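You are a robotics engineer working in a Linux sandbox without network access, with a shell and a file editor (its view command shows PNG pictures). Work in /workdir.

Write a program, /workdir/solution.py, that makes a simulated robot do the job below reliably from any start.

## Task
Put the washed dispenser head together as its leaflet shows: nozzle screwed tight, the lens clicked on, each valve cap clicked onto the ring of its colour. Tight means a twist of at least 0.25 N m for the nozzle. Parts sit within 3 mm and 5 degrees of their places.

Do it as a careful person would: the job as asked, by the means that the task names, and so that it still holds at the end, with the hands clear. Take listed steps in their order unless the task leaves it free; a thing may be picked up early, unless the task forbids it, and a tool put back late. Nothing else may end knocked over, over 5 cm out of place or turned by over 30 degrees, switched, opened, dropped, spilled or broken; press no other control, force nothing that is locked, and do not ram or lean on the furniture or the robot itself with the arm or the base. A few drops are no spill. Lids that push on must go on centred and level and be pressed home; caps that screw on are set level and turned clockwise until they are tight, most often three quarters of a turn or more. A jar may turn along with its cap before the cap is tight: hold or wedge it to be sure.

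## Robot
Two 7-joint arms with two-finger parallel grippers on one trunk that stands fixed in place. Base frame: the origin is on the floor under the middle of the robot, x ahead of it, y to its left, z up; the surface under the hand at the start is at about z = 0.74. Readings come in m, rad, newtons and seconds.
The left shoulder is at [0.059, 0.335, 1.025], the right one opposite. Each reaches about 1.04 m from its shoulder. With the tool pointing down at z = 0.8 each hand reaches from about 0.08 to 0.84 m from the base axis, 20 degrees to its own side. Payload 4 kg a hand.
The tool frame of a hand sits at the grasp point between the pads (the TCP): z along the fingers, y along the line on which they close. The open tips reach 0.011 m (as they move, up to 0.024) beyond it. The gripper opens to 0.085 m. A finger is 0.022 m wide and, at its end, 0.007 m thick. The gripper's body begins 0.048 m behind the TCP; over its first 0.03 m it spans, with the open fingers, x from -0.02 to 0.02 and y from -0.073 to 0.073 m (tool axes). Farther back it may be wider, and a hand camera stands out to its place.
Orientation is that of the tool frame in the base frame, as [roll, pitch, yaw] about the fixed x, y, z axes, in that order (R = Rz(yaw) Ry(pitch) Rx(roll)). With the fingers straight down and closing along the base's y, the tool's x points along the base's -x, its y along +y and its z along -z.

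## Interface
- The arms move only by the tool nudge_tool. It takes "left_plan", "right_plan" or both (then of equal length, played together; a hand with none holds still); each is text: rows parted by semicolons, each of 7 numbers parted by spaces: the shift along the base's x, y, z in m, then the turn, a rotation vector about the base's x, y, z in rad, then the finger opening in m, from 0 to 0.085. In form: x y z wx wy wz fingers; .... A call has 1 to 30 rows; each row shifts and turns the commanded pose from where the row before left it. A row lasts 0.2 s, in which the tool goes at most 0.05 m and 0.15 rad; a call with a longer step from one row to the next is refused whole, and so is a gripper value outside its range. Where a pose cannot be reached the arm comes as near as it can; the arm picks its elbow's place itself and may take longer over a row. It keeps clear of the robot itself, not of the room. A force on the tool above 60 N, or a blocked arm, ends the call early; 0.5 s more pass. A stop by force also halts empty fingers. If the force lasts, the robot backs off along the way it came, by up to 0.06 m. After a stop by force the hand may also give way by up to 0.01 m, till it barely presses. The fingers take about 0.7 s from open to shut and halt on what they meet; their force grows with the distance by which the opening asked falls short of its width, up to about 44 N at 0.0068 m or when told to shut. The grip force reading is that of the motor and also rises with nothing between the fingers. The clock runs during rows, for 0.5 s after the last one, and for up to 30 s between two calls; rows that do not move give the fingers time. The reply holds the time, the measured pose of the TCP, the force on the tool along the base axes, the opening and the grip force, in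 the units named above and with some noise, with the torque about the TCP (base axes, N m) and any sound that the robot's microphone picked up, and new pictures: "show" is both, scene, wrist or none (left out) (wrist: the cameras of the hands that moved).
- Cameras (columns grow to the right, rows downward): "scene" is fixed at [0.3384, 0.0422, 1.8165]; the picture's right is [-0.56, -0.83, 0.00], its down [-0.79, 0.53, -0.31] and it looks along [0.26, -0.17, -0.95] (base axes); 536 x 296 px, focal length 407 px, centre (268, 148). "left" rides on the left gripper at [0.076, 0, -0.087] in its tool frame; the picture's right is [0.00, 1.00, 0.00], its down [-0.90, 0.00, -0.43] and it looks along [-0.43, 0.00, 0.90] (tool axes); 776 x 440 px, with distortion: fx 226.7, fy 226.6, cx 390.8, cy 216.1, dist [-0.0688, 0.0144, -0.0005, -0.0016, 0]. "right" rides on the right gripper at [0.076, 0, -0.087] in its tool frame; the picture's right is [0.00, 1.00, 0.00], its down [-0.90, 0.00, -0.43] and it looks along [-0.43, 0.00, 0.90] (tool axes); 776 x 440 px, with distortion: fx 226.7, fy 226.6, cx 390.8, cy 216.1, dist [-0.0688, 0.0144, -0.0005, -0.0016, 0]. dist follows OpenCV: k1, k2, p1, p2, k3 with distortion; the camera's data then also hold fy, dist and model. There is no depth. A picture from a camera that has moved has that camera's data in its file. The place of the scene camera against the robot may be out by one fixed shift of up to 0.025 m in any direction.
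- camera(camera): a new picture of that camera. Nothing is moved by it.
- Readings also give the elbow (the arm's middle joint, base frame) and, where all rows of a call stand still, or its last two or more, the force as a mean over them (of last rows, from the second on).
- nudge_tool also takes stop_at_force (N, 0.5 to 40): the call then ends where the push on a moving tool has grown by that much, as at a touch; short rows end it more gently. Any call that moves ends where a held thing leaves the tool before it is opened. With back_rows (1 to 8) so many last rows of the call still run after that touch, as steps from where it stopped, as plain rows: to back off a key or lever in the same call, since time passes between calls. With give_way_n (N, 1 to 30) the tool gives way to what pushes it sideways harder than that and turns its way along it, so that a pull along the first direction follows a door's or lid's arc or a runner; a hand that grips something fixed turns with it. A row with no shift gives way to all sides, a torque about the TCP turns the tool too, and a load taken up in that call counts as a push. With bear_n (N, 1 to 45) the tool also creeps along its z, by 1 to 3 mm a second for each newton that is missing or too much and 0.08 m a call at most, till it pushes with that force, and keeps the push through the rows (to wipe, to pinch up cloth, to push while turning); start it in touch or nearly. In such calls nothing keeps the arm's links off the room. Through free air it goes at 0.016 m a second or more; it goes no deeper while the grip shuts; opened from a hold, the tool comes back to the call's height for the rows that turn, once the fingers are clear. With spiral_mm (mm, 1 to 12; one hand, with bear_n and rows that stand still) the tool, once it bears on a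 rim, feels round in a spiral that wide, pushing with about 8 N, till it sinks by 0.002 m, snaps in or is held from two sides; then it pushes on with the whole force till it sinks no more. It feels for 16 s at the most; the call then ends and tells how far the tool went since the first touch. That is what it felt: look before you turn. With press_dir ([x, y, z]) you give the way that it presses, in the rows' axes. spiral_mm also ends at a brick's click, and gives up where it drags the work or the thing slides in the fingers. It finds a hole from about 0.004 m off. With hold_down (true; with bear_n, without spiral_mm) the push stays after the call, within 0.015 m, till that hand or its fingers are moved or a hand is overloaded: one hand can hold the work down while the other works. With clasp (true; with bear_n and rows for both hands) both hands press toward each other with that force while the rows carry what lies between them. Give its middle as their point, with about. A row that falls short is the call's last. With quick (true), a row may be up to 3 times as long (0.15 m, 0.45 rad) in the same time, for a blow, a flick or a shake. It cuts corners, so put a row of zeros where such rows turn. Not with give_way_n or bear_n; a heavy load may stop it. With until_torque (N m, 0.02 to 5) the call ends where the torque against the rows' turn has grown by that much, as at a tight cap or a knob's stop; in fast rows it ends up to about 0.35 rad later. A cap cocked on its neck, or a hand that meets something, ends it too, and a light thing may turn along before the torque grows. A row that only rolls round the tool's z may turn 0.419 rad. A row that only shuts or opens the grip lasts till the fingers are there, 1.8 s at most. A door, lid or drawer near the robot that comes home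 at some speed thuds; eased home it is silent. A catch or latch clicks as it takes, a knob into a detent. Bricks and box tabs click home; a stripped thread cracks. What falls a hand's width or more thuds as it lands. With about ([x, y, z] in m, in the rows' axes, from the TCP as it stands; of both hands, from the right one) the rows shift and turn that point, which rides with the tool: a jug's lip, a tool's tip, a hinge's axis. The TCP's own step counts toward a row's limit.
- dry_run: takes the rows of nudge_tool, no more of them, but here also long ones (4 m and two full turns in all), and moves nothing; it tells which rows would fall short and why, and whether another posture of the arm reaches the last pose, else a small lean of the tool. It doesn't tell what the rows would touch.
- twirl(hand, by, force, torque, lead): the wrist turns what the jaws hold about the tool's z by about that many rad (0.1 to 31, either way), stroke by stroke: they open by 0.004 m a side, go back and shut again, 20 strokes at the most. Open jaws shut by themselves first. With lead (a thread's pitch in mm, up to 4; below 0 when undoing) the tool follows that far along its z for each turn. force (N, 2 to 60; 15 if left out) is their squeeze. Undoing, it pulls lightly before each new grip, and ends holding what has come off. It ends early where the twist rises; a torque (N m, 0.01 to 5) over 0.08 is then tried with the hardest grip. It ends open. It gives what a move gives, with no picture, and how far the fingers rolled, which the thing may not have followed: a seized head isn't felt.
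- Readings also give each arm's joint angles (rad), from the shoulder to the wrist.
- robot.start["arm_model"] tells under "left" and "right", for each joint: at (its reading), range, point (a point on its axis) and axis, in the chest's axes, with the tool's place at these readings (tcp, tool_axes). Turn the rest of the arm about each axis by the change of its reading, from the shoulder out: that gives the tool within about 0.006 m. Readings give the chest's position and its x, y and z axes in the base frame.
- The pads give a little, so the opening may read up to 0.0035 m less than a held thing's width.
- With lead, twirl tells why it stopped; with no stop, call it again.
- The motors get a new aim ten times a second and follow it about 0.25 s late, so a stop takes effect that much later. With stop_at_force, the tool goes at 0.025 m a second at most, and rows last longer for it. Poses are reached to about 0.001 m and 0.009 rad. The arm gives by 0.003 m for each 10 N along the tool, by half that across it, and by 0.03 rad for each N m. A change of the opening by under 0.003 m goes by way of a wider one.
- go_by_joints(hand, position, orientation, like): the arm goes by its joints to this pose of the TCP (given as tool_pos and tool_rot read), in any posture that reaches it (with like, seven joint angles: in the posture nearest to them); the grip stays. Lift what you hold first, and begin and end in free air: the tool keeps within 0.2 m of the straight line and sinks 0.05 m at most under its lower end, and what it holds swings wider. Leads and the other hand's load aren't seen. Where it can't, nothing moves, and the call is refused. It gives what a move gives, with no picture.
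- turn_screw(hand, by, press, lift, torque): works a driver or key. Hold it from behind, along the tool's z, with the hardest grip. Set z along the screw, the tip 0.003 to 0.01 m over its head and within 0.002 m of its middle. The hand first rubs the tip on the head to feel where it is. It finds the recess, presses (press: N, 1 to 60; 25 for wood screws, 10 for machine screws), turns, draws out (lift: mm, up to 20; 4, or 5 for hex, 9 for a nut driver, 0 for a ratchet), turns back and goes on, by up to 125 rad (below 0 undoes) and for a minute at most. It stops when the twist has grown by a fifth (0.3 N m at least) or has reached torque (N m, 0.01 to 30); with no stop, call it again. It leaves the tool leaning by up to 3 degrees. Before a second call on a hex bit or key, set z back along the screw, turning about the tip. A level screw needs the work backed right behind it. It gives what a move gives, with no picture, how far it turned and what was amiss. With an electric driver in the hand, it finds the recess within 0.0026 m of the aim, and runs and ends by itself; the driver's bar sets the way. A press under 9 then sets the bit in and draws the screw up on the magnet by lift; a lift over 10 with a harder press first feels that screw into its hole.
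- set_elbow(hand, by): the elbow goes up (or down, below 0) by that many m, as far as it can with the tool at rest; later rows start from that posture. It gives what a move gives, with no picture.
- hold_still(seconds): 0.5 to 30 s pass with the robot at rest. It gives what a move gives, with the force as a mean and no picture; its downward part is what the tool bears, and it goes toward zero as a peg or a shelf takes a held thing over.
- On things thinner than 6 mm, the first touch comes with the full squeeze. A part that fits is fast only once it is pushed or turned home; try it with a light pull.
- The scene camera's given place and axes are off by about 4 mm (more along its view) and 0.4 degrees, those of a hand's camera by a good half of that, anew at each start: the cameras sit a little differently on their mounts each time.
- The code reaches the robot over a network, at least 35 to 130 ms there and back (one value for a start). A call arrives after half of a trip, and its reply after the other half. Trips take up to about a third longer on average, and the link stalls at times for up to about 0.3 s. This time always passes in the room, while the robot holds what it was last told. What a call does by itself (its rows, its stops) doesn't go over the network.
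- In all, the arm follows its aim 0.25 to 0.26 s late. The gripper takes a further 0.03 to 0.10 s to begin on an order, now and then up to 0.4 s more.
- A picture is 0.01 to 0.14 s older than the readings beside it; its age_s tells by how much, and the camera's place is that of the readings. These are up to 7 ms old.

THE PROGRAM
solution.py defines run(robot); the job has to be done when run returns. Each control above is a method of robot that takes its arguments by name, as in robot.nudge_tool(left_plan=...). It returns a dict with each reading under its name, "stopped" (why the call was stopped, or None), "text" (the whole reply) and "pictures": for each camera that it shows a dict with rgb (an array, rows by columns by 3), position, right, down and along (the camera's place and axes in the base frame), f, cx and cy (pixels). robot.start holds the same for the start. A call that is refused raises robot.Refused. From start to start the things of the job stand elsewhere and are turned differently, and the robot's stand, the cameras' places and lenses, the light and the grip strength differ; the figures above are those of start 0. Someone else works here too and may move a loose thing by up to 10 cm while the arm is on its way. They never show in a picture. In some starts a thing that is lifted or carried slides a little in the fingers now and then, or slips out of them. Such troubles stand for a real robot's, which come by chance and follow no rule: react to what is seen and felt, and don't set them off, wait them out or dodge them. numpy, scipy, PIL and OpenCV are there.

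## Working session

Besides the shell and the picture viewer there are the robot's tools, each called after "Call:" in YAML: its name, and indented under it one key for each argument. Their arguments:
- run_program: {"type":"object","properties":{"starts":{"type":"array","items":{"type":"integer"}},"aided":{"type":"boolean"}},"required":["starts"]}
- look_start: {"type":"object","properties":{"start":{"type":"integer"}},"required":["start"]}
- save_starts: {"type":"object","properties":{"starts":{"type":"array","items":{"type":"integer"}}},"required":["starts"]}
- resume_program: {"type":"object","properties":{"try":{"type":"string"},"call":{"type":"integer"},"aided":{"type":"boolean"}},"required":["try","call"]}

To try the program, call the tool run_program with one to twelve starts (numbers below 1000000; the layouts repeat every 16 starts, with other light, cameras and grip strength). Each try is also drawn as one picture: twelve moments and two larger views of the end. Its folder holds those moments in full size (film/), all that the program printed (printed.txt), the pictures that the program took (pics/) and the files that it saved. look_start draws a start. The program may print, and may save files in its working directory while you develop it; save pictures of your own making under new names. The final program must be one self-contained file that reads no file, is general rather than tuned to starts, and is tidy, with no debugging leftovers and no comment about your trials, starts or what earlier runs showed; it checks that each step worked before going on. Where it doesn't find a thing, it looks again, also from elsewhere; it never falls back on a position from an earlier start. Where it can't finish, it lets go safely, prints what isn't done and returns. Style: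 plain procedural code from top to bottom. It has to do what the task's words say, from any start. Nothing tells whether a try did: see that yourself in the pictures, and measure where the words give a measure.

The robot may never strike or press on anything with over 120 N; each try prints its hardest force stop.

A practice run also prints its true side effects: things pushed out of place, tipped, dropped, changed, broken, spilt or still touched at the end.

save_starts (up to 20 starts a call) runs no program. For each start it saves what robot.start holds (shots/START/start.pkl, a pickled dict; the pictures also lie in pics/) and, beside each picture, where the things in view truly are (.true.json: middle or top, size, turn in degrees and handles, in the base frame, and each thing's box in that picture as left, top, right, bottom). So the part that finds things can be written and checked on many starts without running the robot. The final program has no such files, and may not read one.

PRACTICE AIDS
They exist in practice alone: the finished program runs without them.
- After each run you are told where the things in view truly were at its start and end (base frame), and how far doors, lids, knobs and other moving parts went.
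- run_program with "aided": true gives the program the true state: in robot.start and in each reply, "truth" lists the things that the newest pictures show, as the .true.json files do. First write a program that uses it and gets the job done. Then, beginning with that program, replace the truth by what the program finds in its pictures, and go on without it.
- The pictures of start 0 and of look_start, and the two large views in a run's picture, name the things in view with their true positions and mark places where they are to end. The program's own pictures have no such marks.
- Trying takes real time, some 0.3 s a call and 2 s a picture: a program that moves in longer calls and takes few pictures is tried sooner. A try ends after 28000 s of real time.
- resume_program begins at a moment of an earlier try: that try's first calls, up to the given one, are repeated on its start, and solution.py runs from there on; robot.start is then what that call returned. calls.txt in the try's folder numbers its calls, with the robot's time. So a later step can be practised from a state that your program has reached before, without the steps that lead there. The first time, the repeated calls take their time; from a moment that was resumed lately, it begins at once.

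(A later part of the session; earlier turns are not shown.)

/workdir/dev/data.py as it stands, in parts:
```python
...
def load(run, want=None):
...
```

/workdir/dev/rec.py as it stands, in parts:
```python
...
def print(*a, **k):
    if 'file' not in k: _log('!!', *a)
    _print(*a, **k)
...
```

```bash
cd /workdir/runs; ls 021_start1000 021_start1000/film; ls 021_start1000/pics | tail -5; tail -12 021_start1000/calls.txt | cut -c1-250; python -c "
import cv2,glob
for f in sorted(glob.glob('021_start1000/film/*')): 
    im=cv2.imread(f); print(f, None if im is None else im.shape)"
```

```text
021_start1000:
calls.txt
film
film.png
pics
printed.txt
solution.py

021_start1000/film:
00_0s.png
01_38s.png
02_64s.png
03_105s.png
04_159s.png
05_227s.png
06_309s.png
07_443s.png
08_558s.png
09_768s.png
10_899s.png
11_1033s.png
588_right.png
592_right.json
592_right.png
597_right.json
597_right.png
552 1014.5 s nudge_tool
553 1015.2 s nudge_tool
554 1016.8 s nudge_tool
555 1018.1 s nudge_tool
556 1019.6 s nudge_tool
557 1020.6 s nudge_tool
558 1021.4 s nudge_tool
559 1022.1 s nudge_tool
560 1023.3 s nudge_tool
561 1026.0 s nudge_tool
562 1027.6 s nudge_tool
563 1033.0 s go_by_joints
021_start1000/film/00_0s.png (400, 640, 3)
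021_start1000/film/01_38s.png (400, 640, 3)
021_start1000/film/02_64s.png (400, 640, 3)
021_start1000/film/03_105s.png (400, 640, 3)
021_start1000/film/04_159s.png (400, 640, 3)
021_start1000/film/05_227s.png (400, 640, 3)
021_start1000/film/06_309s.png (400, 640, 3)
021_start1000/film/07_443s.png (400, 640, 3)
021_start1000/film/08_558s.png (400, 640, 3)
021_start1000/film/09_768s.png (400, 640, 3)
021_start1000/film/10_899s.png (400, 640, 3)
021_start1000/film/11_1033s.png (400, 640, 3)
```

View /workdir/runs/021_start1000/film.png

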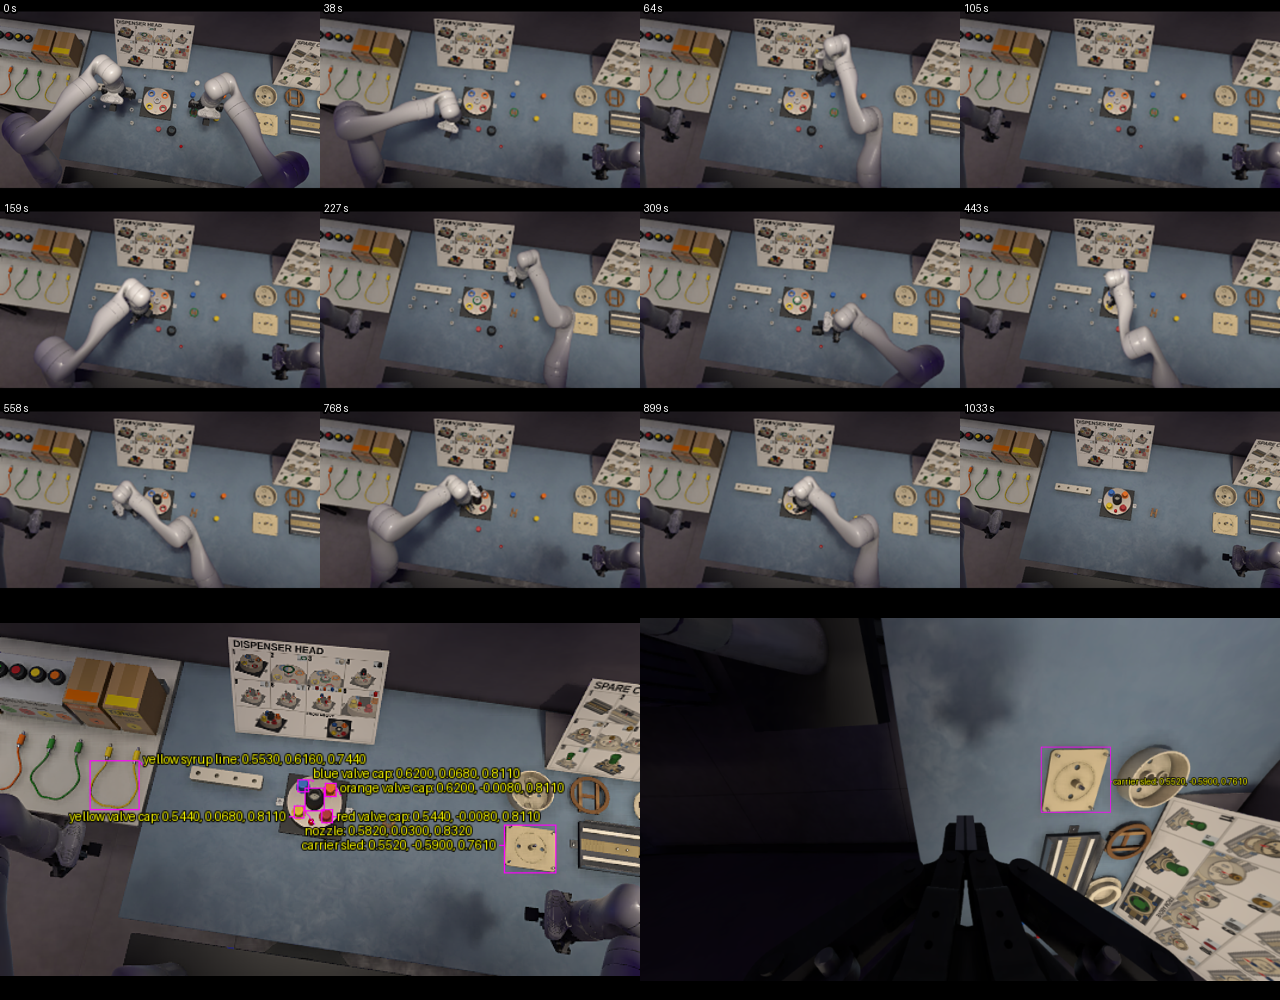

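```bash
cd /workdir/dev; cat > t66.py <<'EOF'
import cv2,glob,sys,numpy as np
tiles=[]
for d in sorted(glob.glob('/workdir/runs/%s_*'%sys.argv[1])):
    im=cv2.imread(sorted(glob.glob(d+'/film/*'))[-1])
    c=im[175-45:175+45+10,312-50:312+50]
    c=cv2.resize(c,None,fx=3,fy=3,interpolation=cv2.INTER_CUBIC)
    c=np.clip(255*(c/255.)**0.8,0,255).astype(np.uint8)
    cv2.putText(c,d.split('start')[-1],(4,16),0,0.55,(0,255,255),1); tiles.append(c)
while len(tiles)%5: tiles.append(tiles[0]*0)
cv2.imwrite('/workdir/v/a.png',np.vstack([np.hstack(tiles[i:i+5]) for i in range(0,len(tiles),5)]))
EOF
python t66.py 021
```

```text
(no output)
```

View /workdir/v/a.png

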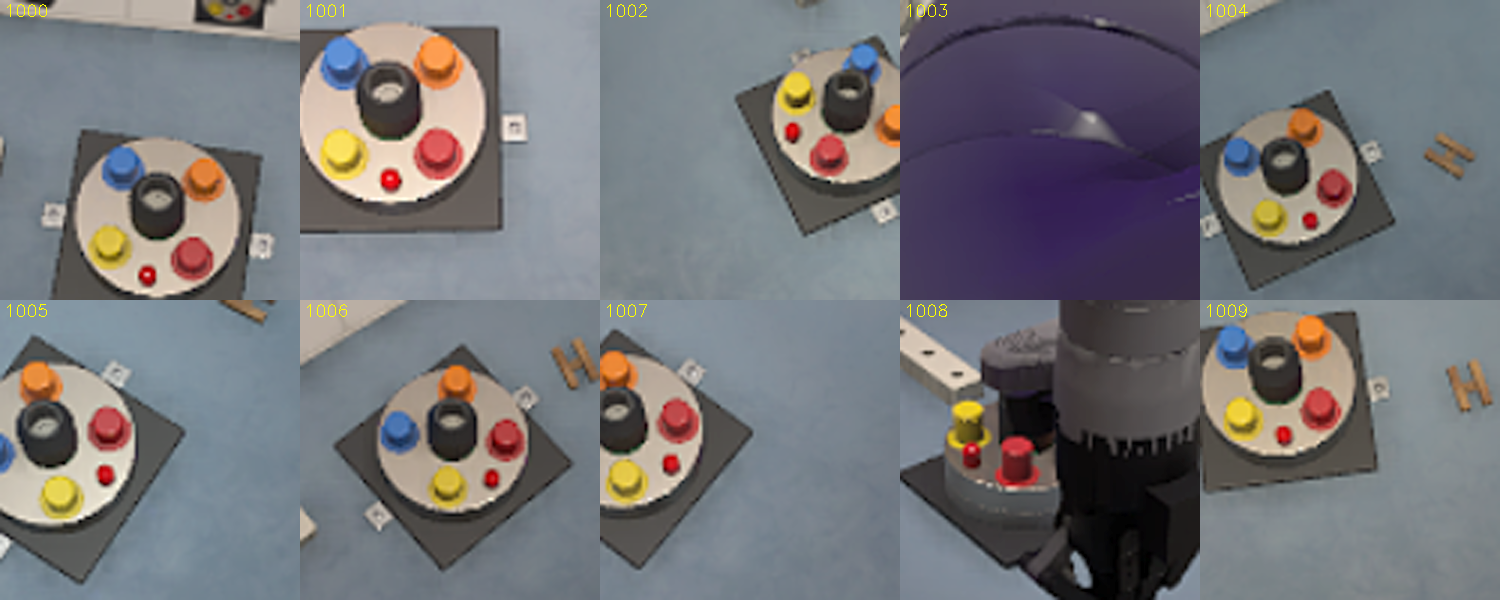

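```bash
cd /workdir/runs; python -c "
import cv2,glob,numpy as np
rows=[]
for s in (1003,1008):
    d='021_start%d'%s
    f=cv2.imread(d+'/film.png'); print(f.shape)
    ps=sorted(glob.glob(d+'/pics/*.png'),key=lambda p:int(p.split('/')[-1].split('_')[0]))
    print(ps[-3:])
    w=cv2.resize(cv2.imread(ps[-1]),(705,400)); w=np.clip(255*(w/255.)**0.7,0,255).astype(np.uint8)
    rows.append(np.hstack([f[-400:,:640],w]))
cv2.imwrite('/workdir/v/a.png',np.vstack(rows))"; cat 021_start1003/printed.txt; tail -3 021_start1008/calls.txt
```

```text
(1000, 1280, 3)
['021_start1003/pics/613_right.png', '021_start1003/pics/616_right.png', '021_start1003/pics/621_right.png']
(1000, 1280, 3)
['021_start1008/pics/565_right.png', '021_start1008/pics/568_right.png', '021_start1008/pics/573_right.png']
nozzle: it is not where it was seen
The dispenser head is together.
539 1011.7 s nudge_tool
540 1014.1 s nudge_tool
541 1018.8 s go_by_joints
```

View /workdir/v/a.png

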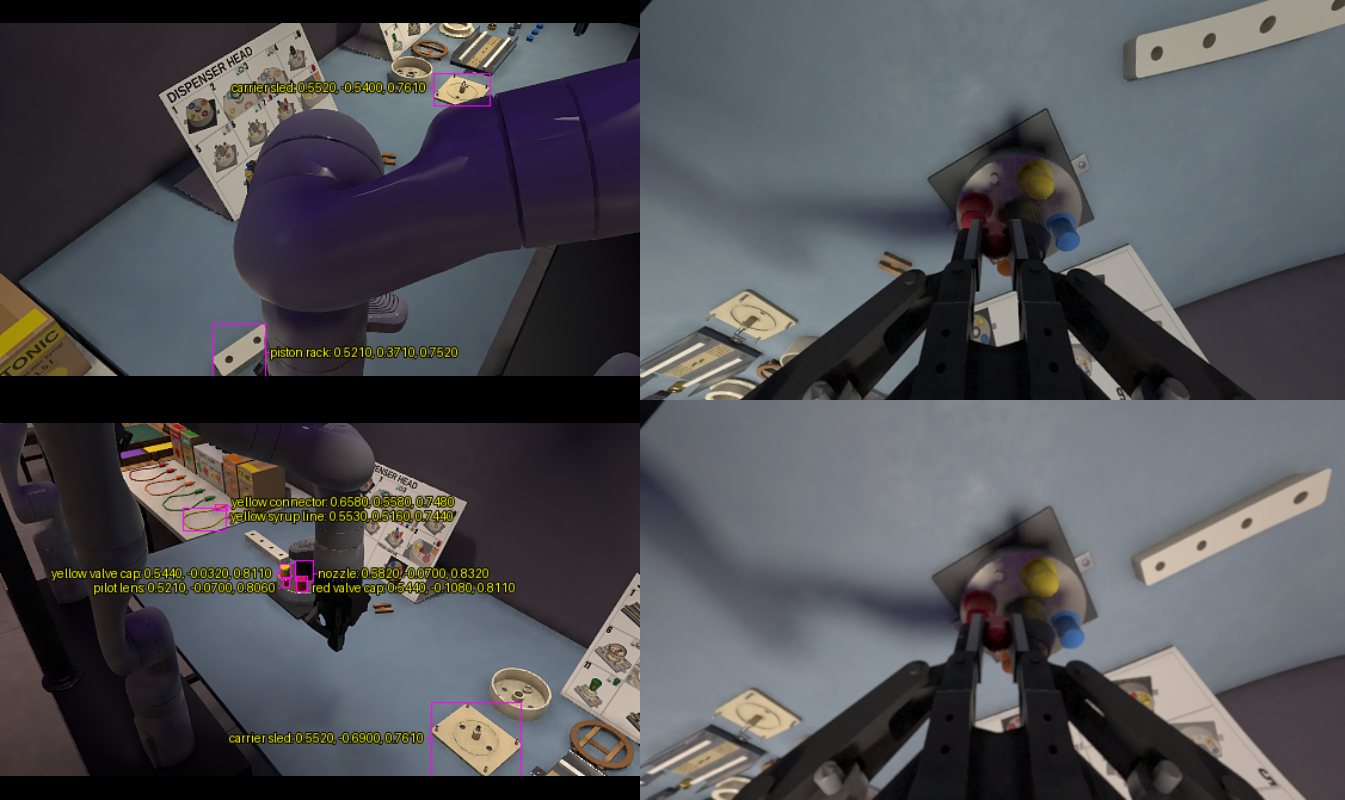

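```bash
cd /workdir; cat > solution.py <<'EOF'
import numpy as np
def run(robot):
    r = robot.go_by_joints(hand="right", position=[0.47, 0.0, 1.0], orientation=[3.1416, 0.0, 0.0])
    r = robot.nudge_tool(right_plan="0 0 0 0 0 0 0.085; 0 0 0 0 0 0 0.085; 0 0 0 0 0 0 0.085; 0 0 0 0 0 0 0.085", show="wrist")
    for t in r.get("truth", []):
        print(t["name"], t.get("centre"))
EOF
```

```text
(no output)
```

Call:
resume_program:
  try: "021_start1003"
  call: 585
  aided: true

```text
start 1003: the program ran to its end; ended at 1121 s after 2 calls; force stops 0; side effects: none; picture: runs/022_start1003/film.png
truly, at the start (base frame, m): valve sleeve middle [0.694, 0.389, 0.76], turned 53.0 degrees; valve piston middle [0.433, 0.136, 0.764], turned -151.0 degrees; valve sleeve middle [0.342, 0.26, 0.76], turned 129.0 degrees; valve piston middle [0.607, 0.213, 0.764], turned 170.0 degrees; valve sleeve middle [0.623, 0.449, 0.76], turned -136.0 degrees; valve piston middle [0.522, 0.223, 0.764], turned 22.0 degrees; valve sleeve middle [0.721, 0.278, 0.76], turned 16.0 degrees; valve piston middle [0.549, 0.31, 0.747], turned 76.0 degrees; nozzle gasket middle [0.589, -0.158, 0.752], turned 116.0 degrees; diffuser middle [0.67, -0.083, 0.753], turned 85.0 degrees; yellow valve cap middle [0.555, -0.077, 0.756], turned -124.0 degrees; blue valve cap middle [0.431, 0.075, 0.756], turned 164.0 degrees; orange valve cap middle [0.658, -0.217, 0.756], turned -10.0 degrees; red valve cap middle [0.695, -0.026, 0.756], turned -17.0 degrees; nozzle middle [0.483, -0.157, 0.772], turned -44.0 degrees; pilot lens middle [0.692, -0.288, 0.751], turned 26.0 degrees
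truly, at the end (base frame, m): valve piston middle [0.544, 0.042, 0.797], turned -150.0 degrees; valve sleeve middle [0.62, 0.042, 0.789], turned 132.0 degrees; valve piston middle [0.62, 0.042, 0.797], turned -110.0 degrees; valve sleeve middle [0.621, 0.118, 0.789], turned -139.0 degrees; valve piston middle [0.543, 0.119, 0.797], turned 95.0 degrees; valve sleeve middle [0.544, 0.042, 0.789], turned 13.0 degrees; valve piston middle [0.621, 0.119, 0.797], turned 16.0 degrees; nozzle gasket middle [0.582, 0.08, 0.797], turned 113.0 degrees; diffuser middle [0.582, 0.08, 0.81], turned 85.0 degrees; yellow valve cap middle [0.544, 0.118, 0.811], turned -126.0 degrees; blue valve cap middle [0.62, 0.118, 0.811], turned 165.0 degrees; orange valve cap middle [0.62, 0.042, 0.811], turned -10.0 degrees; red valve cap middle [0.544, 0.042, 0.811], turned -18.0 degrees; nozzle middle [0.582, 0.08, 0.832], turned -57.0 degrees; pilot lens middle [0.521, 0.08, 0.806], turned 36.0 degrees; gasket rest middle [0.589, -0.159, 0.745], turned -64.0 degrees
valve sleeve [0.543, 0.119, 0.789]
valve piston [0.544, 0.042, 0.797]
valve sleeve [0.62, 0.042, 0.789]
valve piston [0.62, 0.042, 0.797]
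valve sleeve [0.621, 0.118, 0.789]
valve piston [0.543, 0.119, 0.797]
valve sleeve [0.544, 0.042, 0.789]
valve piston [0.621, 0.119, 0.797]
nozzle gasket [0.582, 0.08, 0.797]
diffuser [0.582, 0.08, 0.81]
yellow valve cap [0.544, 0.118, 0.811]
blue valve cap [0.62, 0.118, 0.811]
orange valve cap [0.62, 0.042, 0.811]
red valve cap [0.544, 0.042, 0.811]
nozzle [0.582, 0.08, 0.832]
pilot lens [0.521, 0.08, 0.806]
```

Call:
resume_program:
  try: "021_start1008"
  call: 541
  aided: true

```text
start 1008: the program ran to its end; ended at 1058 s after 2 calls; force stops 0; side effects: none; picture: runs/023_start1008/film.png
truly, at the start (base frame, m): valve sleeve middle [0.776, 0.214, 0.76], turned 22.0 degrees; valve piston middle [0.453, 0.018, 0.764], turned 163.0 degrees; valve sleeve middle [0.442, -0.093, 0.76], turned 19.0 degrees; valve piston middle [0.721, 0.167, 0.764], turned 95.0 degrees; valve sleeve middle [0.785, 0.303, 0.76], turned 180.0 degrees; valve piston middle [0.71, 0.033, 0.764], turned 120.0 degrees; valve sleeve middle [0.564, 0.105, 0.76], turned -26.0 degrees; valve piston middle [0.56, -0.173, 0.764], turned 115.0 degrees; nozzle gasket middle [0.705, -0.264, 0.752], turned 59.0 degrees; diffuser middle [0.632, -0.183, 0.753], turned -59.0 degrees; yellow valve cap middle [0.415, -0.475, 0.756], turned 26.0 degrees; blue valve cap middle [0.599, -0.398, 0.756], turned -115.0 degrees; orange valve cap middle [0.585, -0.458, 0.756], turned -90.0 degrees; red valve cap middle [0.584, -0.509, 0.756], turned 106.0 degrees; nozzle middle [0.509, -0.298, 0.772], turned 25.0 degrees; pilot lens middle [0.448, -0.189, 0.751], turned -20.0 degrees
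truly, at the end (base frame, m): valve sleeve middle [0.544, -0.031, 0.789], turned 8.0 degrees; valve piston middle [0.619, -0.108, 0.797], turned 163.0 degrees; valve sleeve middle [0.62, -0.108, 0.789], turned 25.0 degrees; valve piston middle [0.545, -0.031, 0.797], turned 102.0 degrees; valve sleeve middle [0.62, -0.032, 0.789], turned 82.0 degrees; valve piston middle [0.619, -0.032, 0.797], turned 139.0 degrees; valve sleeve middle [0.448, -0.168, 0.75], turned -15.0 degrees; valve piston middle [0.553, -0.111, 0.802], turned 136.0 degrees; nozzle gasket middle [0.583, -0.07, 0.797], turned 56.0 degrees; diffuser middle [0.581, -0.07, 0.821], turned -58.0 degrees; yellow valve cap middle [0.411, -0.477, 0.756], turned 26.0 degrees; blue valve cap middle [0.595, -0.4, 0.756], turned -117.0 degrees; orange valve cap middle [0.62, -0.108, 0.811], turned -89.0 degrees; red valve cap middle [0.39, -0.319, 0.754], turned -159.0 degrees; nozzle middle [0.582, -0.07, 0.832], turned 11.0 degrees; pilot lens middle [0.433, -0.204, 0.751], turned -18.0 degrees
valve sleeve [0.544, -0.031, 0.789]
valve piston [0.619, -0.108, 0.797]
valve sleeve [0.62, -0.108, 0.789]
valve piston [0.545, -0.031, 0.797]
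valve sleeve [0.62, -0.032, 0.789]
valve piston [0.619, -0.032, 0.797]
valve sleeve [0.448, -0.168, 0.75]
valve piston [0.553, -0.111, 0.802]
nozzle gasket [0.583, -0.07, 0.797]
diffuser [0.581, -0.07, 0.821]
yellow valve cap [0.411, -0.477, 0.756]
blue valve cap [0.595, -0.4, 0.756]
orange valve cap [0.62, -0.108, 0.811]
red valve cap [0.39, -0.319, 0.754]
nozzle [0.582, -0.07, 0.832]
pilot lens [0.433, -0.204, 0.751]
```

```bash
cd /workdir; cp dev/old/final_a.py solution.py; md5sum solution.py; ls runs | tail -4
```

```text
387d59bebede5c2548f94fb878481bc5  solution.py
021_start1008
021_start1009
022_start1003
023_start1008
```

```bash
cd /workdir/dev; cat > t67.py <<'EOF'
import cv2,glob,sys,json,numpy as np
d='/workdir/runs/'+sys.argv[1]; head=np.array([float(x) for x in sys.argv[2:5]]); tiles=[]
for f in sorted(glob.glob(d+'/pics/*.json'),key=lambda p:int(p.split('/')[-1].split('_')[0])):
    if 'true' in f: continue
    c=json.load(open(f))
    if 'dist' not in c: continue
    pos=np.array(c['position']); n=int(f.split('/')[-1].split('_')[0])
    if np.linalg.norm((pos-head)[:2])>0.16 or n<60: continue
    R=np.array([c['right'],c['down'],c['along']]); l=R@(head-pos)
    uv=cv2.projectPoints(l[None],np.zeros(3),np.zeros(3),np.array([[c['f'],0,c['cx']],[0,c['fy'],c['cy']],[0,0,1]]),np.array(c['dist']))[0].ravel()
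    im=cv2.imread(f[:-5]+'.png'); t=cv2.getRectSubPix(im,(170,170),tuple(map(float,uv)))
    t=np.clip(255*(cv2.resize(t,(238,238),interpolation=cv2.INTER_CUBIC)/255.)**0.6,0,255).astype(np.uint8)
    cv2.putText(t,str(n),(4,16),0,0.55,(0,255,255),1); tiles.append(t)
tiles=tiles[-24:]
while len(tiles)%6: tiles.append(tiles[0]*0)
cv2.imwrite('/workdir/v/a.png',np.vstack([np.hstack(tiles[i:i+6]) for i in range(0,len(tiles),6)]))
EOF
python t67.py 021_start1008 0.582 -0.07 0.8
```

```text
(no output)
```

View /workdir/v/a.png

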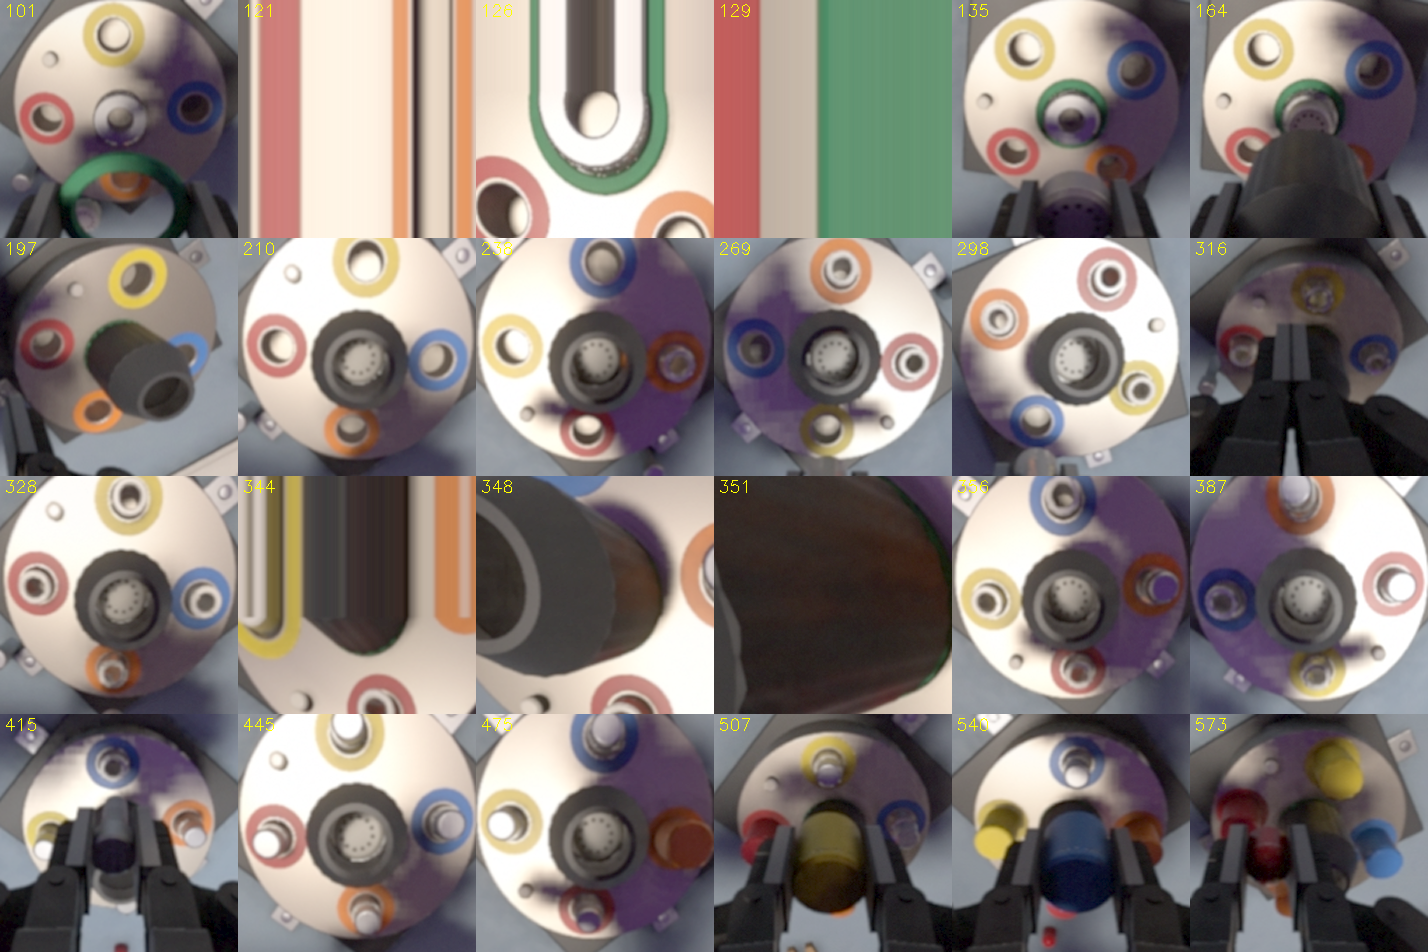

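Call:
run_program:
  starts: [1010,1011,1012,1013,1014,1015,2003,2006,2011,2016]
  aided: false

```text
start 1010: the program ran to its end; ended at 999 s after 525 calls; force stops 0; side effects: none; picture: runs/024_start1010/film.png
truly, at the start (base frame, m): valve sleeve middle [0.568, 0.323, 0.76], turned -176.0 degrees; valve piston middle [0.416, 0.056, 0.764], turned -150.0 degrees; valve sleeve middle [0.719, 0.06, 0.76], turned 52.0 degrees; valve piston middle [0.55, 0.263, 0.764], turned 155.0 degrees; valve sleeve middle [0.528, 0.143, 0.76], turned 55.0 degrees; valve piston middle [0.691, 0.147, 0.764], turned 23.0 degrees; valve sleeve middle [0.502, 0.193, 0.76], turned 117.0 degrees; valve piston middle [0.312, 0.085, 0.764], turned -128.0 degrees; nozzle gasket middle [0.494, -0.202, 0.752], turned 72.0 degrees; diffuser middle [0.735, -0.274, 0.753], turned 30.0 degrees; yellow valve cap middle [0.582, -0.338, 0.756], turned 154.0 degrees; blue valve cap middle [0.425, -0.388, 0.756], turned -72.0 degrees; orange valve cap middle [0.631, -0.158, 0.756], turned 54.0 degrees; red valve cap middle [0.448, -0.07, 0.756], turned -22.0 degrees; nozzle middle [0.377, -0.216, 0.772], turned 52.0 degrees; pilot lens middle [0.679, -0.192, 0.751], turned 93.0 degrees
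truly, at the end (base frame, m): valve sleeve middle [0.544, 0.019, 0.789], turned -172.0 degrees; valve piston middle [0.62, -0.058, 0.797], turned -148.0 degrees; valve sleeve middle [0.62, 0.018, 0.789], turned -38.0 degrees; valve piston middle [0.621, 0.019, 0.797], turned 148.0 degrees; valve sleeve middle [0.62, -0.057, 0.789], turned 54.0 degrees; valve piston middle [0.544, 0.019, 0.797], turned 29.0 degrees; valve sleeve middle [0.544, -0.058, 0.789], turned 35.0 degrees; valve piston middle [0.545, -0.057, 0.797], turned 146.0 degrees; diffuser middle [0.582, -0.019, 0.81], turned 31.0 degrees; yellow valve cap middle [0.544, 0.018, 0.811], turned 154.0 degrees; blue valve cap middle [0.62, 0.018, 0.811], turned -151.0 degrees; orange valve cap middle [0.62, -0.058, 0.811], turned 55.0 degrees; red valve cap middle [0.544, -0.058, 0.811], turned -112.0 degrees; nozzle middle [0.582, -0.02, 0.832], turned 41.0 degrees; pilot lens middle [0.521, -0.02, 0.806], turned 93.0 degrees; yellow syrup line middle [0.553, 0.566, 0.744]
The dispenser head is together.

start 1011: the program ran to its end; ended at 963 s after 529 calls; force stops 0; side effects: none; picture: runs/024_start1011/film.png
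truly, at the start (base frame, m): valve sleeve middle [0.464, 0.01, 0.76], turned 168.0 degrees; valve piston middle [0.523, 0.243, 0.764], turned 61.0 degrees; valve sleeve middle [0.776, 0.103, 0.76], turned 101.0 degrees; valve piston middle [0.618, 0.354, 0.764], turned -167.0 degrees; valve sleeve middle [0.762, 0.169, 0.76], turned 5.0 degrees; valve piston middle [0.782, -0.005, 0.764], turned -134.0 degrees; valve sleeve middle [0.584, -0.205, 0.76], turned 12.0 degrees; valve piston middle [0.77, -0.066, 0.764], turned 39.0 degrees; nozzle gasket middle [0.658, -0.255, 0.752], turned 77.0 degrees; diffuser middle [0.456, -0.057, 0.753], turned -178.0 degrees; yellow valve cap middle [0.493, -0.363, 0.756], turned -180.0 degrees; blue valve cap middle [0.477, -0.273, 0.756], turned -138.0 degrees; orange valve cap middle [0.662, -0.37, 0.756], turned -133.0 degrees; red valve cap middle [0.732, -0.343, 0.756], turned -41.0 degrees; nozzle middle [0.764, -0.213, 0.772], turned 69.0 degrees; pilot lens middle [0.542, -0.137, 0.751], turned 26.0 degrees
truly, at the end (base frame, m): valve sleeve middle [0.594, -0.058, 0.789], turned 91.0 degrees; valve piston middle [0.67, -0.058, 0.797], turned 125.0 degrees; valve sleeve middle [0.67, 0.019, 0.789], turned 37.0 degrees; valve piston middle [0.594, -0.059, 0.797], turned -159.0 degrees; valve sleeve middle [0.594, 0.018, 0.789], turned -6.0 degrees; valve piston middle [0.67, 0.018, 0.797], turned -176.0 degrees; valve sleeve middle [0.67, -0.058, 0.789], turned 12.0 degrees; valve piston middle [0.594, 0.018, 0.797], turned -4.0 degrees; nozzle gasket middle [0.632, -0.02, 0.797], turned 76.0 degrees; diffuser middle [0.632, -0.019, 0.81], turned -177.0 degrees; yellow valve cap middle [0.594, 0.018, 0.811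], turned -180.0 degrees; blue valve cap middle [0.67, 0.018, 0.811], turned 143.0 degrees; orange valve cap middle [0.67, -0.058, 0.811], turned -132.0 degrees; red valve cap middle [0.594, -0.058, 0.811], turned -90.0 degrees; nozzle middle [0.632, -0.02, 0.832], turned 63.0 degrees; pilot lens middle [0.571, -0.02, 0.806], turned 6.0 degrees
The dispenser head is together.

start 1012: the program ran to its end; ended at 949 s after 527 calls; force stops 0; side effects: none; picture: runs/024_start1012/film.png
truly, at the start (base frame, m): valve sleeve middle [0.38, 0.152, 0.76], turned 39.0 degrees; valve piston middle [0.502, 0.208, 0.764], turned 168.0 degrees; valve sleeve middle [0.645, 0.152, 0.76], turned 135.0 degrees; valve piston middle [0.41, 0.085, 0.764], turned 102.0 degrees; valve sleeve middle [0.499, 0.302, 0.76], turned -34.0 degrees; valve piston middle [0.424, 0.451, 0.764], turned -61.0 degrees; valve sleeve middle [0.46, 0.258, 0.76], turned -52.0 degrees; valve piston middle [0.417, 0.04, 0.764], turned -141.0 degrees; nozzle gasket middle [0.715, -0.092, 0.752], turned 109.0 degrees; diffuser middle [0.347, -0.071, 0.753], turned 26.0 degrees; yellow valve cap middle [0.402, -0.265, 0.756], turned 144.0 degrees; blue valve cap middle [0.484, -0.185, 0.756], turned 42.0 degrees; orange valve cap middle [0.594, -0.29, 0.756], turned -30.0 degrees; red valve cap middle [0.525, -0.414, 0.756], turned -116.0 degrees; nozzle middle [0.741, 0.076, 0.772], turned 48.0 degrees; pilot lens middle [0.461, -0.352, 0.751], turned -129.0 degrees
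truly, at the end (base frame, m): valve sleeve middle [0.621, 0.068, 0.789], turned -30.0 degrees; valve piston middle [0.62, 0.068, 0.797], turned -71.0 degrees; diffuser middle [0.583, 0.03, 0.81], turned 28.0 degrees; yellow valve cap middle [0.544, 0.068, 0.811], turned 144.0 degrees; blue valve cap middle [0.62, 0.068, 0.811], turned 42.0 degrees; orange valve cap middle [0.62, -0.008, 0.811], turned -29.0 degrees; red valve cap middle [0.544, -0.008, 0.811], turned 163.0 degrees; nozzle middle [0.582, 0.03, 0.832], turned 37.0 degrees; pilot lens middle [0.521, 0.03, 0.806], turned -119.0 degrees; carrier sled middle [0.552, -0.59, 0.761], turned -90.0 degrees; yellow syrup line middle [0.553, 0.616, 0.744]; yellow connector middle [0.658, 0.574, 0.748], turned 90.0 degrees
The dispenser head is together.

start 1013: the program ran to its end; ended at 962 s after 529 calls; force stops 0; side effects: none; picture: runs/024_start1013/film.png
truly, at the start (base frame, m): valve sleeve middle [0.678, 0.339, 0.76], turned -63.0 degrees; valve piston middle [0.421, 0.438, 0.764], turned 47.0 degrees; valve sleeve middle [0.569, 0.307, 0.76], turned -137.0 degrees; valve piston middle [0.672, 0.286, 0.764], turned 165.0 degrees; valve sleeve middle [0.749, 0.461, 0.76], turned 169.0 degrees; valve piston middle [0.523, 0.46, 0.764], turned 98.0 degrees; valve sleeve middle [0.643, 0.557, 0.76], turned -85.0 degrees; valve piston middle [0.452, 0.114, 0.764], turned 0.0 degrees; nozzle gasket middle [0.481, -0.08, 0.752], turned 120.0 degrees; diffuser middle [0.704, 0.047, 0.753], turned -15.0 degrees; yellow valve cap middle [0.644, -0.031, 0.756], turned -173.0 degrees; blue valve cap middle [0.424, -0.171, 0.756], turned 60.0 degrees; orange valve cap middle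 [0.569, -0.222, 0.756], turned -81.0 degrees; red valve cap middle [0.677, -0.087, 0.756], turned -113.0 degrees; nozzle middle [0.675, -0.162, 0.772], turned -100.0 degrees; pilot lens middle [0.713, -0.012, 0.751], turned 138.0 degrees
truly, at the end (base frame, m): diffuser middle [0.582, 0.13, 0.81], turned 1.0 degrees; yellow valve cap middle [0.544, 0.168, 0.811], turned -173.0 degrees; blue valve cap middle [0.62, 0.168, 0.811], turned 62.0 degrees; orange valve cap middle [0.62, 0.092, 0.811], turned -81.0 degrees; red valve cap middle [0.544, 0.092, 0.811], turned -134.0 degrees; nozzle middle [0.582, 0.13, 0.832], turned -80.0 degrees; pilot lens middle [0.521, 0.13, 0.806], turned 137.0 degrees; carrier sled middle [0.552, -0.49, 0.761], turned -90.0 degrees; yellow syrup line middle [0.553, 0.716, 0.744]; piston rack middle [0.627, 0.395, 0.752], turned -90.0 degrees
The dispenser head is together.

start 1014: the program ran to its end; ended at 958 s after 524 calls; force stops 0; side effects: none; picture: runs/024_start1014/film.png
truly, at the start (base frame, m): valve sleeve middle [0.541, 0.274, 0.76], turned -171.0 degrees; valve piston middle [0.483, 0.431, 0.764], turned -2.0 degrees; valve sleeve middle [0.377, 0.156, 0.76], turned 101.0 degrees; valve piston middle [0.704, 0.257, 0.764], turned 101.0 degrees; valve sleeve middle [0.524, 0.47, 0.76], turned -83.0 degrees; valve piston middle [0.794, 0.377, 0.764], turned -156.0 degrees; valve sleeve middle [0.501, 0.283, 0.76], turned 112.0 degrees; valve piston middle [0.675, -0.03, 0.764], turned 58.0 degrees; nozzle gasket middle [0.528, -0.087, 0.752], turned 120.0 degrees; diffuser middle [0.523, -0.219, 0.753], turned 168.0 degrees; yellow valve cap middle [0.69, -0.162, 0.756],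 turned -9.0 degrees; blue valve cap middle [0.685, -0.094, 0.756], turned -19.0 degrees; orange valve cap middle [0.421, -0.077, 0.756], turned 7.0 degrees; red valve cap middle [0.451, -0.257, 0.756], turned 104.0 degrees; nozzle middle [0.399, 0.033, 0.772], turned -58.0 degrees; pilot lens middle [0.682, -0.286, 0.751], turned -55.0 degrees
truly, at the end (base frame, m): valve sleeve middle [0.62, 0.168, 0.789], turned -91.0 degrees; valve piston middle [0.62, 0.168, 0.797], turned -114.0 degrees; diffuser middle [0.582, 0.13, 0.81], turned 169.0 degrees; yellow valve cap middle [0.544, 0.168, 0.811], turned -9.0 degrees; blue valve cap middle [0.62, 0.168, 0.811], turned -79.0 degrees; orange valve cap middle [0.62, 0.092, 0.811], turned 7.0 degrees; red valve cap middle [0.544, 0.092, 0.811], turned 104.0 degrees; nozzle middle [0.582, 0.13, 0.832], turned -66.0 degrees; pilot lens middle [0.521, 0.13, 0.806], turned -45.0 degrees; carrier sled middle [0.552, -0.49, 0.761], turned -90.0 degrees; yellow syrup line middle [0.553, 0.716, 0.744]; piston rack middle [0.627, 0.395, 0.752], turned -90.0 degrees
The dispenser head is together.

start 1015: the program ran to its end; ended at 949 s after 529 calls; force stops 0; side effects: none; picture: runs/024_start1015/film.png
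truly, at the start (base frame, m): valve sleeve middle [0.424, 0.065, 0.76], turned 158.0 degrees; valve piston middle [0.54, 0.335, 0.764], turned 26.0 degrees; valve sleeve middle [0.69, 0.051, 0.76], turned 158.0 degrees; valve piston middle [0.448, 0.248, 0.764], turned -178.0 degrees; valve sleeve middle [0.546, 0.136, 0.76], turned -89.0 degrees; valve piston middle [0.716, 0.265, 0.764], turned -161.0 degrees; valve sleeve middle [0.559, 0.082, 0.76], turned -114.0 degrees; valve piston middle [0.545, -0.225, 0.764], turned 49.0 degrees; nozzle gasket middle [0.661, -0.283, 0.752], turned 104.0 degrees; diffuser middle [0.416, -0.291, 0.753], turned 105.0 degrees; yellow valve cap middle [0.839, -0.354, 0.756], turned -60.0 degrees; blue valve cap middle [0.579, -0.288, 0.756], turned -145.0 degrees; orange valve cap middle [0.648, -0.35, 0.756], turned -38.0 degrees; red valve cap middle [0.706, -0.42, 0.756], turned 13.0 degrees; nozzle middle [0.684, -0.202, 0.772], turned -67.0 degrees; pilot lens middle [0.348, -0.227, 0.751], turned -81.0 degrees
truly, at the end (base frame, m): valve sleeve middle [0.544, -0.108, 0.789], turned 76.0 degrees; valve piston middle [0.621, -0.031, 0.797], turned 23.0 degrees; valve sleeve middle [0.62, -0.032, 0.789], turned 154.0 degrees; valve piston middle [0.544, -0.108, 0.797], turned -174.0 degrees; valve sleeve middle [0.544, -0.032, 0.789], turned -93.0 degrees; valve piston middle [0.543, -0.032, 0.797], turned -86.0 degrees; valve sleeve middle [0.621, -0.108, 0.789], turned -116.0 degrees; valve piston middle [0.621, -0.108, 0.797], turned 48.0 degrees; diffuser middle [0.583, -0.069, 0.81], turned 107.0 degrees; yellow valve cap middle [0.544, -0.032, 0.811], turned -90.0 degrees; blue valve cap middle [0.62, -0.032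, 0.811], turned -145.0 degrees; orange valve cap middle [0.62, -0.108, 0.811], turned -37.0 degrees; red valve cap middle [0.544, -0.108, 0.811], turned -48.0 degrees; nozzle middle [0.582, -0.07, 0.832], turned -79.0 degrees; yellow syrup line middle [0.553, 0.516, 0.744]; carrier sled middle [0.552, -0.69, 0.761], turned -90.0 degrees
The dispenser head is together.

start 2003: the program ran to its end; ended at 980 s after 524 calls; force stops 0; side effects: none; picture: runs/024_start2003/film.png
truly, at the start (base frame, m): valve sleeve middle [0.464, 0.01, 0.76], turned 168.0 degrees; valve piston middle [0.523, 0.243, 0.764], turned 61.0 degrees; valve sleeve middle [0.776, 0.103, 0.76], turned 101.0 degrees; valve piston middle [0.618, 0.354, 0.764], turned -167.0 degrees; valve sleeve middle [0.762, 0.169, 0.76], turned 5.0 degrees; valve piston middle [0.782, -0.005, 0.764], turned -134.0 degrees; valve sleeve middle [0.584, -0.205, 0.76], turned 12.0 degrees; valve piston middle [0.77, -0.066, 0.764], turned 39.0 degrees; nozzle gasket middle [0.658, -0.255, 0.752], turned 77.0 degrees; diffuser middle [0.456, -0.057, 0.753], turned -178.0 degrees; yellow valve cap middle [0.493, -0.363, 0.756], turned -180.0 degrees; blue valve cap middle [0.477, -0.273, 0.756], turned -138.0 degrees; orange valve cap middle [0.662, -0.37, 0.756], turned -133.0 degrees; red valve cap middle [0.732, -0.343, 0.756], turned -41.0 degrees; nozzle middle [0.764, -0.213, 0.772], turned 69.0 degrees; pilot lens middle [0.542, -0.137, 0.751], turned 26.0 degrees
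truly, at the end (base frame, m): valve sleeve middle [0.594, -0.057, 0.789], turned 94.0 degrees; valve piston middle [0.67, -0.058, 0.797], turned 127.0 degrees; valve sleeve middle [0.67, 0.019, 0.789], turned 35.0 degrees; valve piston middle [0.595, -0.057, 0.797], turned -162.0 degrees; valve sleeve middle [0.594, 0.019, 0.789], turned -15.0 degrees; valve piston middle [0.67, 0.019, 0.797], turned -176.0 degrees; valve sleeve middle [0.67, -0.058, 0.789], turned 12.0 degrees; valve piston middle [0.593, 0.019, 0.797], turned -27.0 degrees; diffuser middle [0.632, -0.02, 0.81], turned -177.0 degrees; yellow valve cap middle [0.594, 0.018, 0.811], turned 179.0 degrees; blue valve cap middle [0.67, 0.018, 0.811], turned 142.0 degrees; orange valve cap middle [0.67, -0.058, 0.811], turned -132.0 degrees; red valve cap middle [0.594, -0.058, 0.811], turned -91.0 degrees; nozzle middle [0.632, -0.02, 0.832], turned 60.0 degrees; pilot lens middle [0.571, -0.02, 0.806], turned 7.0 degrees; yellow syrup line middle [0.603, 0.566, 0.744]
The dispenser head is together.

start 2006: the program ran to its end; ended at 987 s after 551 calls; force stops 0; side effects: none; picture: runs/024_start2006/film.png
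truly, at the start (base frame, m): valve sleeve middle [0.54, 0.274, 0.76], turned -171.0 degrees; valve piston middle [0.483, 0.432, 0.764], turned -2.0 degrees; valve sleeve middle [0.377, 0.156, 0.76], turned 101.0 degrees; valve piston middle [0.704, 0.258, 0.764], turned 101.0 degrees; valve sleeve middle [0.524, 0.47, 0.76], turned -83.0 degrees; valve piston middle [0.793, 0.378, 0.764], turned -156.0 degrees; valve sleeve middle [0.5, 0.283, 0.76], turned 112.0 degrees; valve piston middle [0.675, -0.03, 0.764], turned 58.0 degrees; nozzle gasket middle [0.528, -0.087, 0.752], turned 120.0 degrees; diffuser middle [0.524, -0.219, 0.753], turned 168.0 degrees; yellow valve cap middle [0.69, -0.161, 0.756], turned -9.0 degrees; blue valve cap middle [0.685, -0.094, 0.756], turned -19.0 degrees; orange valve cap middle [0.421, -0.076, 0.756], turned 7.0 degrees; red valve cap middle [0.451, -0.257, 0.756], turned 104.0 degrees; nozzle middle [0.399, 0.033, 0.772], turned -58.0 degrees; pilot lens middle [0.682, -0.286, 0.751], turned -55.0 degrees
truly, at the end (base frame, m): valve sleeve middle [0.62, 0.169, 0.789], turned -88.0 degrees; valve piston middle [0.62, 0.169, 0.797], turned -115.0 degrees; diffuser middle [0.582, 0.13, 0.81], turned 172.0 degrees; yellow valve cap middle [0.544, 0.168, 0.811], turned -8.0 degrees; blue valve cap middle [0.62, 0.168, 0.811], turned -79.0 degrees; orange valve cap middle [0.62, 0.092, 0.811], turned 7.0 degrees; red valve cap middle [0.544, 0.092, 0.811], turned 103.0 degrees; nozzle middle [0.582, 0.13, 0.832], turned -71.0 degrees; pilot lens middle [0.521, 0.13, 0.806], turned -45.0 degrees; carrier sled middle [0.552, -0.49, 0.761], turned -90.0 degrees; yellow syrup line middle [0.553, 0.716, 0.744]; piston rack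 middle [0.627, 0.395, 0.752], turned -90.0 degrees
cap: it has slid in the fingers
The dispenser head is together.

start 2011: the program ran to its end; ended at 1062 s after 567 calls; force stops 0; side effects: none; picture: runs/024_start2011/film.png
truly, at the start (base frame, m): valve sleeve middle [0.694, 0.389, 0.76], turned 53.0 degrees; valve piston middle [0.433, 0.136, 0.764], turned -151.0 degrees; valve sleeve middle [0.342, 0.26, 0.76], turned 129.0 degrees; valve piston middle [0.607, 0.213, 0.764], turned 170.0 degrees; valve sleeve middle [0.623, 0.449, 0.76], turned -136.0 degrees; valve piston middle [0.522, 0.223, 0.764], turned 22.0 degrees; valve sleeve middle [0.721, 0.278, 0.76], turned 16.0 degrees; valve piston middle [0.549, 0.31, 0.747], turned 76.0 degrees; nozzle gasket middle [0.589, -0.158, 0.752], turned 116.0 degrees; diffuser middle [0.67, -0.083, 0.753], turned 85.0 degrees; yellow valve cap middle [0.555, -0.077, 0.756], turned -124.0 degrees; blue valve cap middle [0.431, 0.075, 0.756], turned 164.0 degrees; orange valve cap middle [0.658, -0.217, 0.756], turned -10.0 degrees; red valve cap middle [0.695, -0.026, 0.756], turned -17.0 degrees; nozzle middle [0.483, -0.157, 0.772], turned -44.0 degrees; pilot lens middle [0.692, -0.288, 0.751], turned 26.0 degrees
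truly, at the end (base frame, m): valve sleeve middle [0.62, 0.118, 0.789], turned -139.0 degrees; valve piston middle [0.62, 0.119, 0.797], turned 15.0 degrees; diffuser middle [0.582, 0.08, 0.81], turned 89.0 degrees; yellow valve cap middle [0.544, 0.118, 0.811], turned -125.0 degrees; blue valve cap middle [0.62, 0.118, 0.811], turned 165.0 degrees; orange valve cap middle [0.62, 0.042, 0.811], turned -10.0 degrees; red valve cap middle [0.544, 0.042, 0.811], turned -18.0 degrees; nozzle middle [0.582, 0.08, 0.832], turned -55.0 degrees; pilot lens middle [0.521, 0.08, 0.806], turned 36.0 degrees; carrier sled middle [0.552, -0.54, 0.761], turned -90.0 degrees; piston rack middle [0.52, 0.372, 0.752], turned -107.0 degrees; yellow syrup line middle [0.553, 0.666, 0.744]; yellow connector middle [0.658, 0.624, 0.748], turned 90.0 degrees
The dispenser head is together.

start 2016: the program ran to its end; ended at 958 s after 529 calls; force stops 0; side effects: none; picture: runs/024_start2016/film.png
truly, at the start (base frame, m): valve sleeve middle [0.776, 0.214, 0.76], turned 22.0 degrees; valve piston middle [0.453, 0.018, 0.764], turned 163.0 degrees; valve sleeve middle [0.442, -0.093, 0.76], turned 19.0 degrees; valve piston middle [0.721, 0.167, 0.764], turned 95.0 degrees; valve sleeve middle [0.785, 0.303, 0.76], turned 180.0 degrees; valve piston middle [0.71, 0.033, 0.764], turned 120.0 degrees; valve sleeve middle [0.564, 0.105, 0.76], turned -26.0 degrees; valve piston middle [0.56, -0.173, 0.764], turned 115.0 degrees; nozzle gasket middle [0.705, -0.264, 0.752], turned 59.0 degrees; diffuser middle [0.632, -0.183, 0.753], turned -59.0 degrees; yellow valve cap middle [0.415, -0.475, 0.756], turned 26.0 degrees; blue valve cap middle [0.599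, -0.398, 0.756], turned -115.0 degrees; orange valve cap middle [0.585, -0.458, 0.756], turned -90.0 degrees; red valve cap middle [0.584, -0.509, 0.756], turned 106.0 degrees; nozzle middle [0.509, -0.298, 0.772], turned 25.0 degrees; pilot lens middle [0.448, -0.189, 0.751], turned -20.0 degrees
truly, at the end (base frame, m): valve sleeve middle [0.543, -0.032, 0.789], turned 7.0 degrees; valve piston middle [0.62, -0.108, 0.797], turned 165.0 degrees; valve sleeve middle [0.62, -0.108, 0.789], turned 18.0 degrees; valve piston middle [0.543, -0.032, 0.797], turned 96.0 degrees; valve sleeve middle [0.62, -0.031, 0.789], turned 85.0 degrees; valve piston middle [0.619, -0.031, 0.797], turned -174.0 degrees; valve piston middle [0.544, -0.108, 0.797], turned 34.0 degrees; nozzle gasket middle [0.582, -0.07, 0.797], turned 59.0 degrees; yellow valve cap middle [0.544, -0.032, 0.811], turned 36.0 degrees; blue valve cap middle [0.62, -0.032, 0.811], turned 164.0 degrees; orange valve cap middle [0.62, -0.108, 0.811], turned -80.0 degrees; red valve cap middle [0.544, -0.108, 0.811], turned 36.0 degrees; nozzle middle [0.582, -0.07, 0.832], turned 20.0 degrees; pilot lens middle [0.521, -0.07, 0.806], turned -18.0 degrees; yellow syrup line middle [0.553, 0.516, 0.744]; carrier sled middle [0.552, -0.69, 0.761], turned -90.0 degrees
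The dispenser head is together.
```

```bash
cd /workdir/dev; cat > t68.py <<'EOF'
import cv2,glob,sys,json,numpy as np
heads={1010:(.582,-.02),1011:(.632,-.02),1012:(.582,.03),1013:(.582,.13),1014:(.582,.13),1015:(.582,-.07),2003:(.632,-.02),2006:(.582,.13),2011:(.582,.08),2016:(.582,-.07)}
rows=[]
for s,h in heads.items():
    d='/workdir/runs/024_start%d'%s; head=np.r_[h,0.8]; tiles=[]
    for f in sorted(glob.glob(d+'/pics/*.json'),key=lambda p:int(p.split('/')[-1].split('_')[0])):
        c=json.load(open(f))
        if 'true' in f or 'dist' not in c: continue
        pos=np.array(c['position']); n=int(f.split('/')[-1].split('_')[0])
        if np.linalg.norm((pos-head)[:2])>0.16 or n<60 or pos[2]<0.99: continue
        R=np.array([c['right'],c['down'],c['along']]); l=R@(head-pos)
        uv=cv2.projectPoints(l[None],np.zeros(3),np.zeros(3),np.array([[c['f'],0,c['cx']],[0,c['fy'],c['cy']],[0,0,1]]),np.array(c['dist']))[0].ravel()
        if not(60<uv[1]<300 and 60<uv[0]<720): continue
        tiles.append((n,f,uv))
    last=tiles[-1][0]; row=[]
    for back in (245,128):
        n,f,uv=min(tiles,key=lambda t:abs(t[0]-(last-back)))
        t=cv2.getRectSubPix(cv2.imread(f[:-5]+'.png'),(190,190),tuple(map(float,uv)))
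        t=np.clip(255*(cv2.resize(t,(200,200),interpolation=cv2.INTER_CUBIC)/255.)**0.7,0,255).astype(np.uint8)
        cv2.putText(t,'%d:%d'%(s,n),(4,16),0,0.5,(0,255,255),1); row.append(t)
    im=cv2.imread(sorted(glob.glob(d+'/film/*'))[-1]); row.append(np.clip(255*(im[80:280,140:500]/255.)**0.8,0,255).astype(np.uint8))
    rows.append(np.hstack(row))
cv2.imwrite('/workdir/v/a.png',np.hstack([np.vstack(rows[:5]),np.vstack(rows[5:])]))
EOF
python t68.py; cd ..; md5sum solution.py runs/024_start1010/solution.py runs/021_start1000/solution.py; cat runs/02[14]_*/printed.txt | sort | uniq -c
```

```text
387d59bebede5c2548f94fb878481bc5  solution.py
387d59bebede5c2548f94fb878481bc5  runs/024_start1010/solution.py
387d59bebede5c2548f94fb878481bc5  runs/021_start1000/solution.py
     20 The dispenser head is together.
      3 cap: it has slid in the fingers
      1 cap: it is not where it was seen
      1 cap: stopped in row 10 (right hand): the held thing left the tool
      1 diffuser: it is not where it was seen
      1 lens: it is not where it was seen
      2 nozzle: it is not where it was seen
      1 nozzle: stopped in row 7 (right hand): the held thing left the tool
      1 piston: it has slid in the fingers
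      1 sleeve: it has slid in the fingers
```

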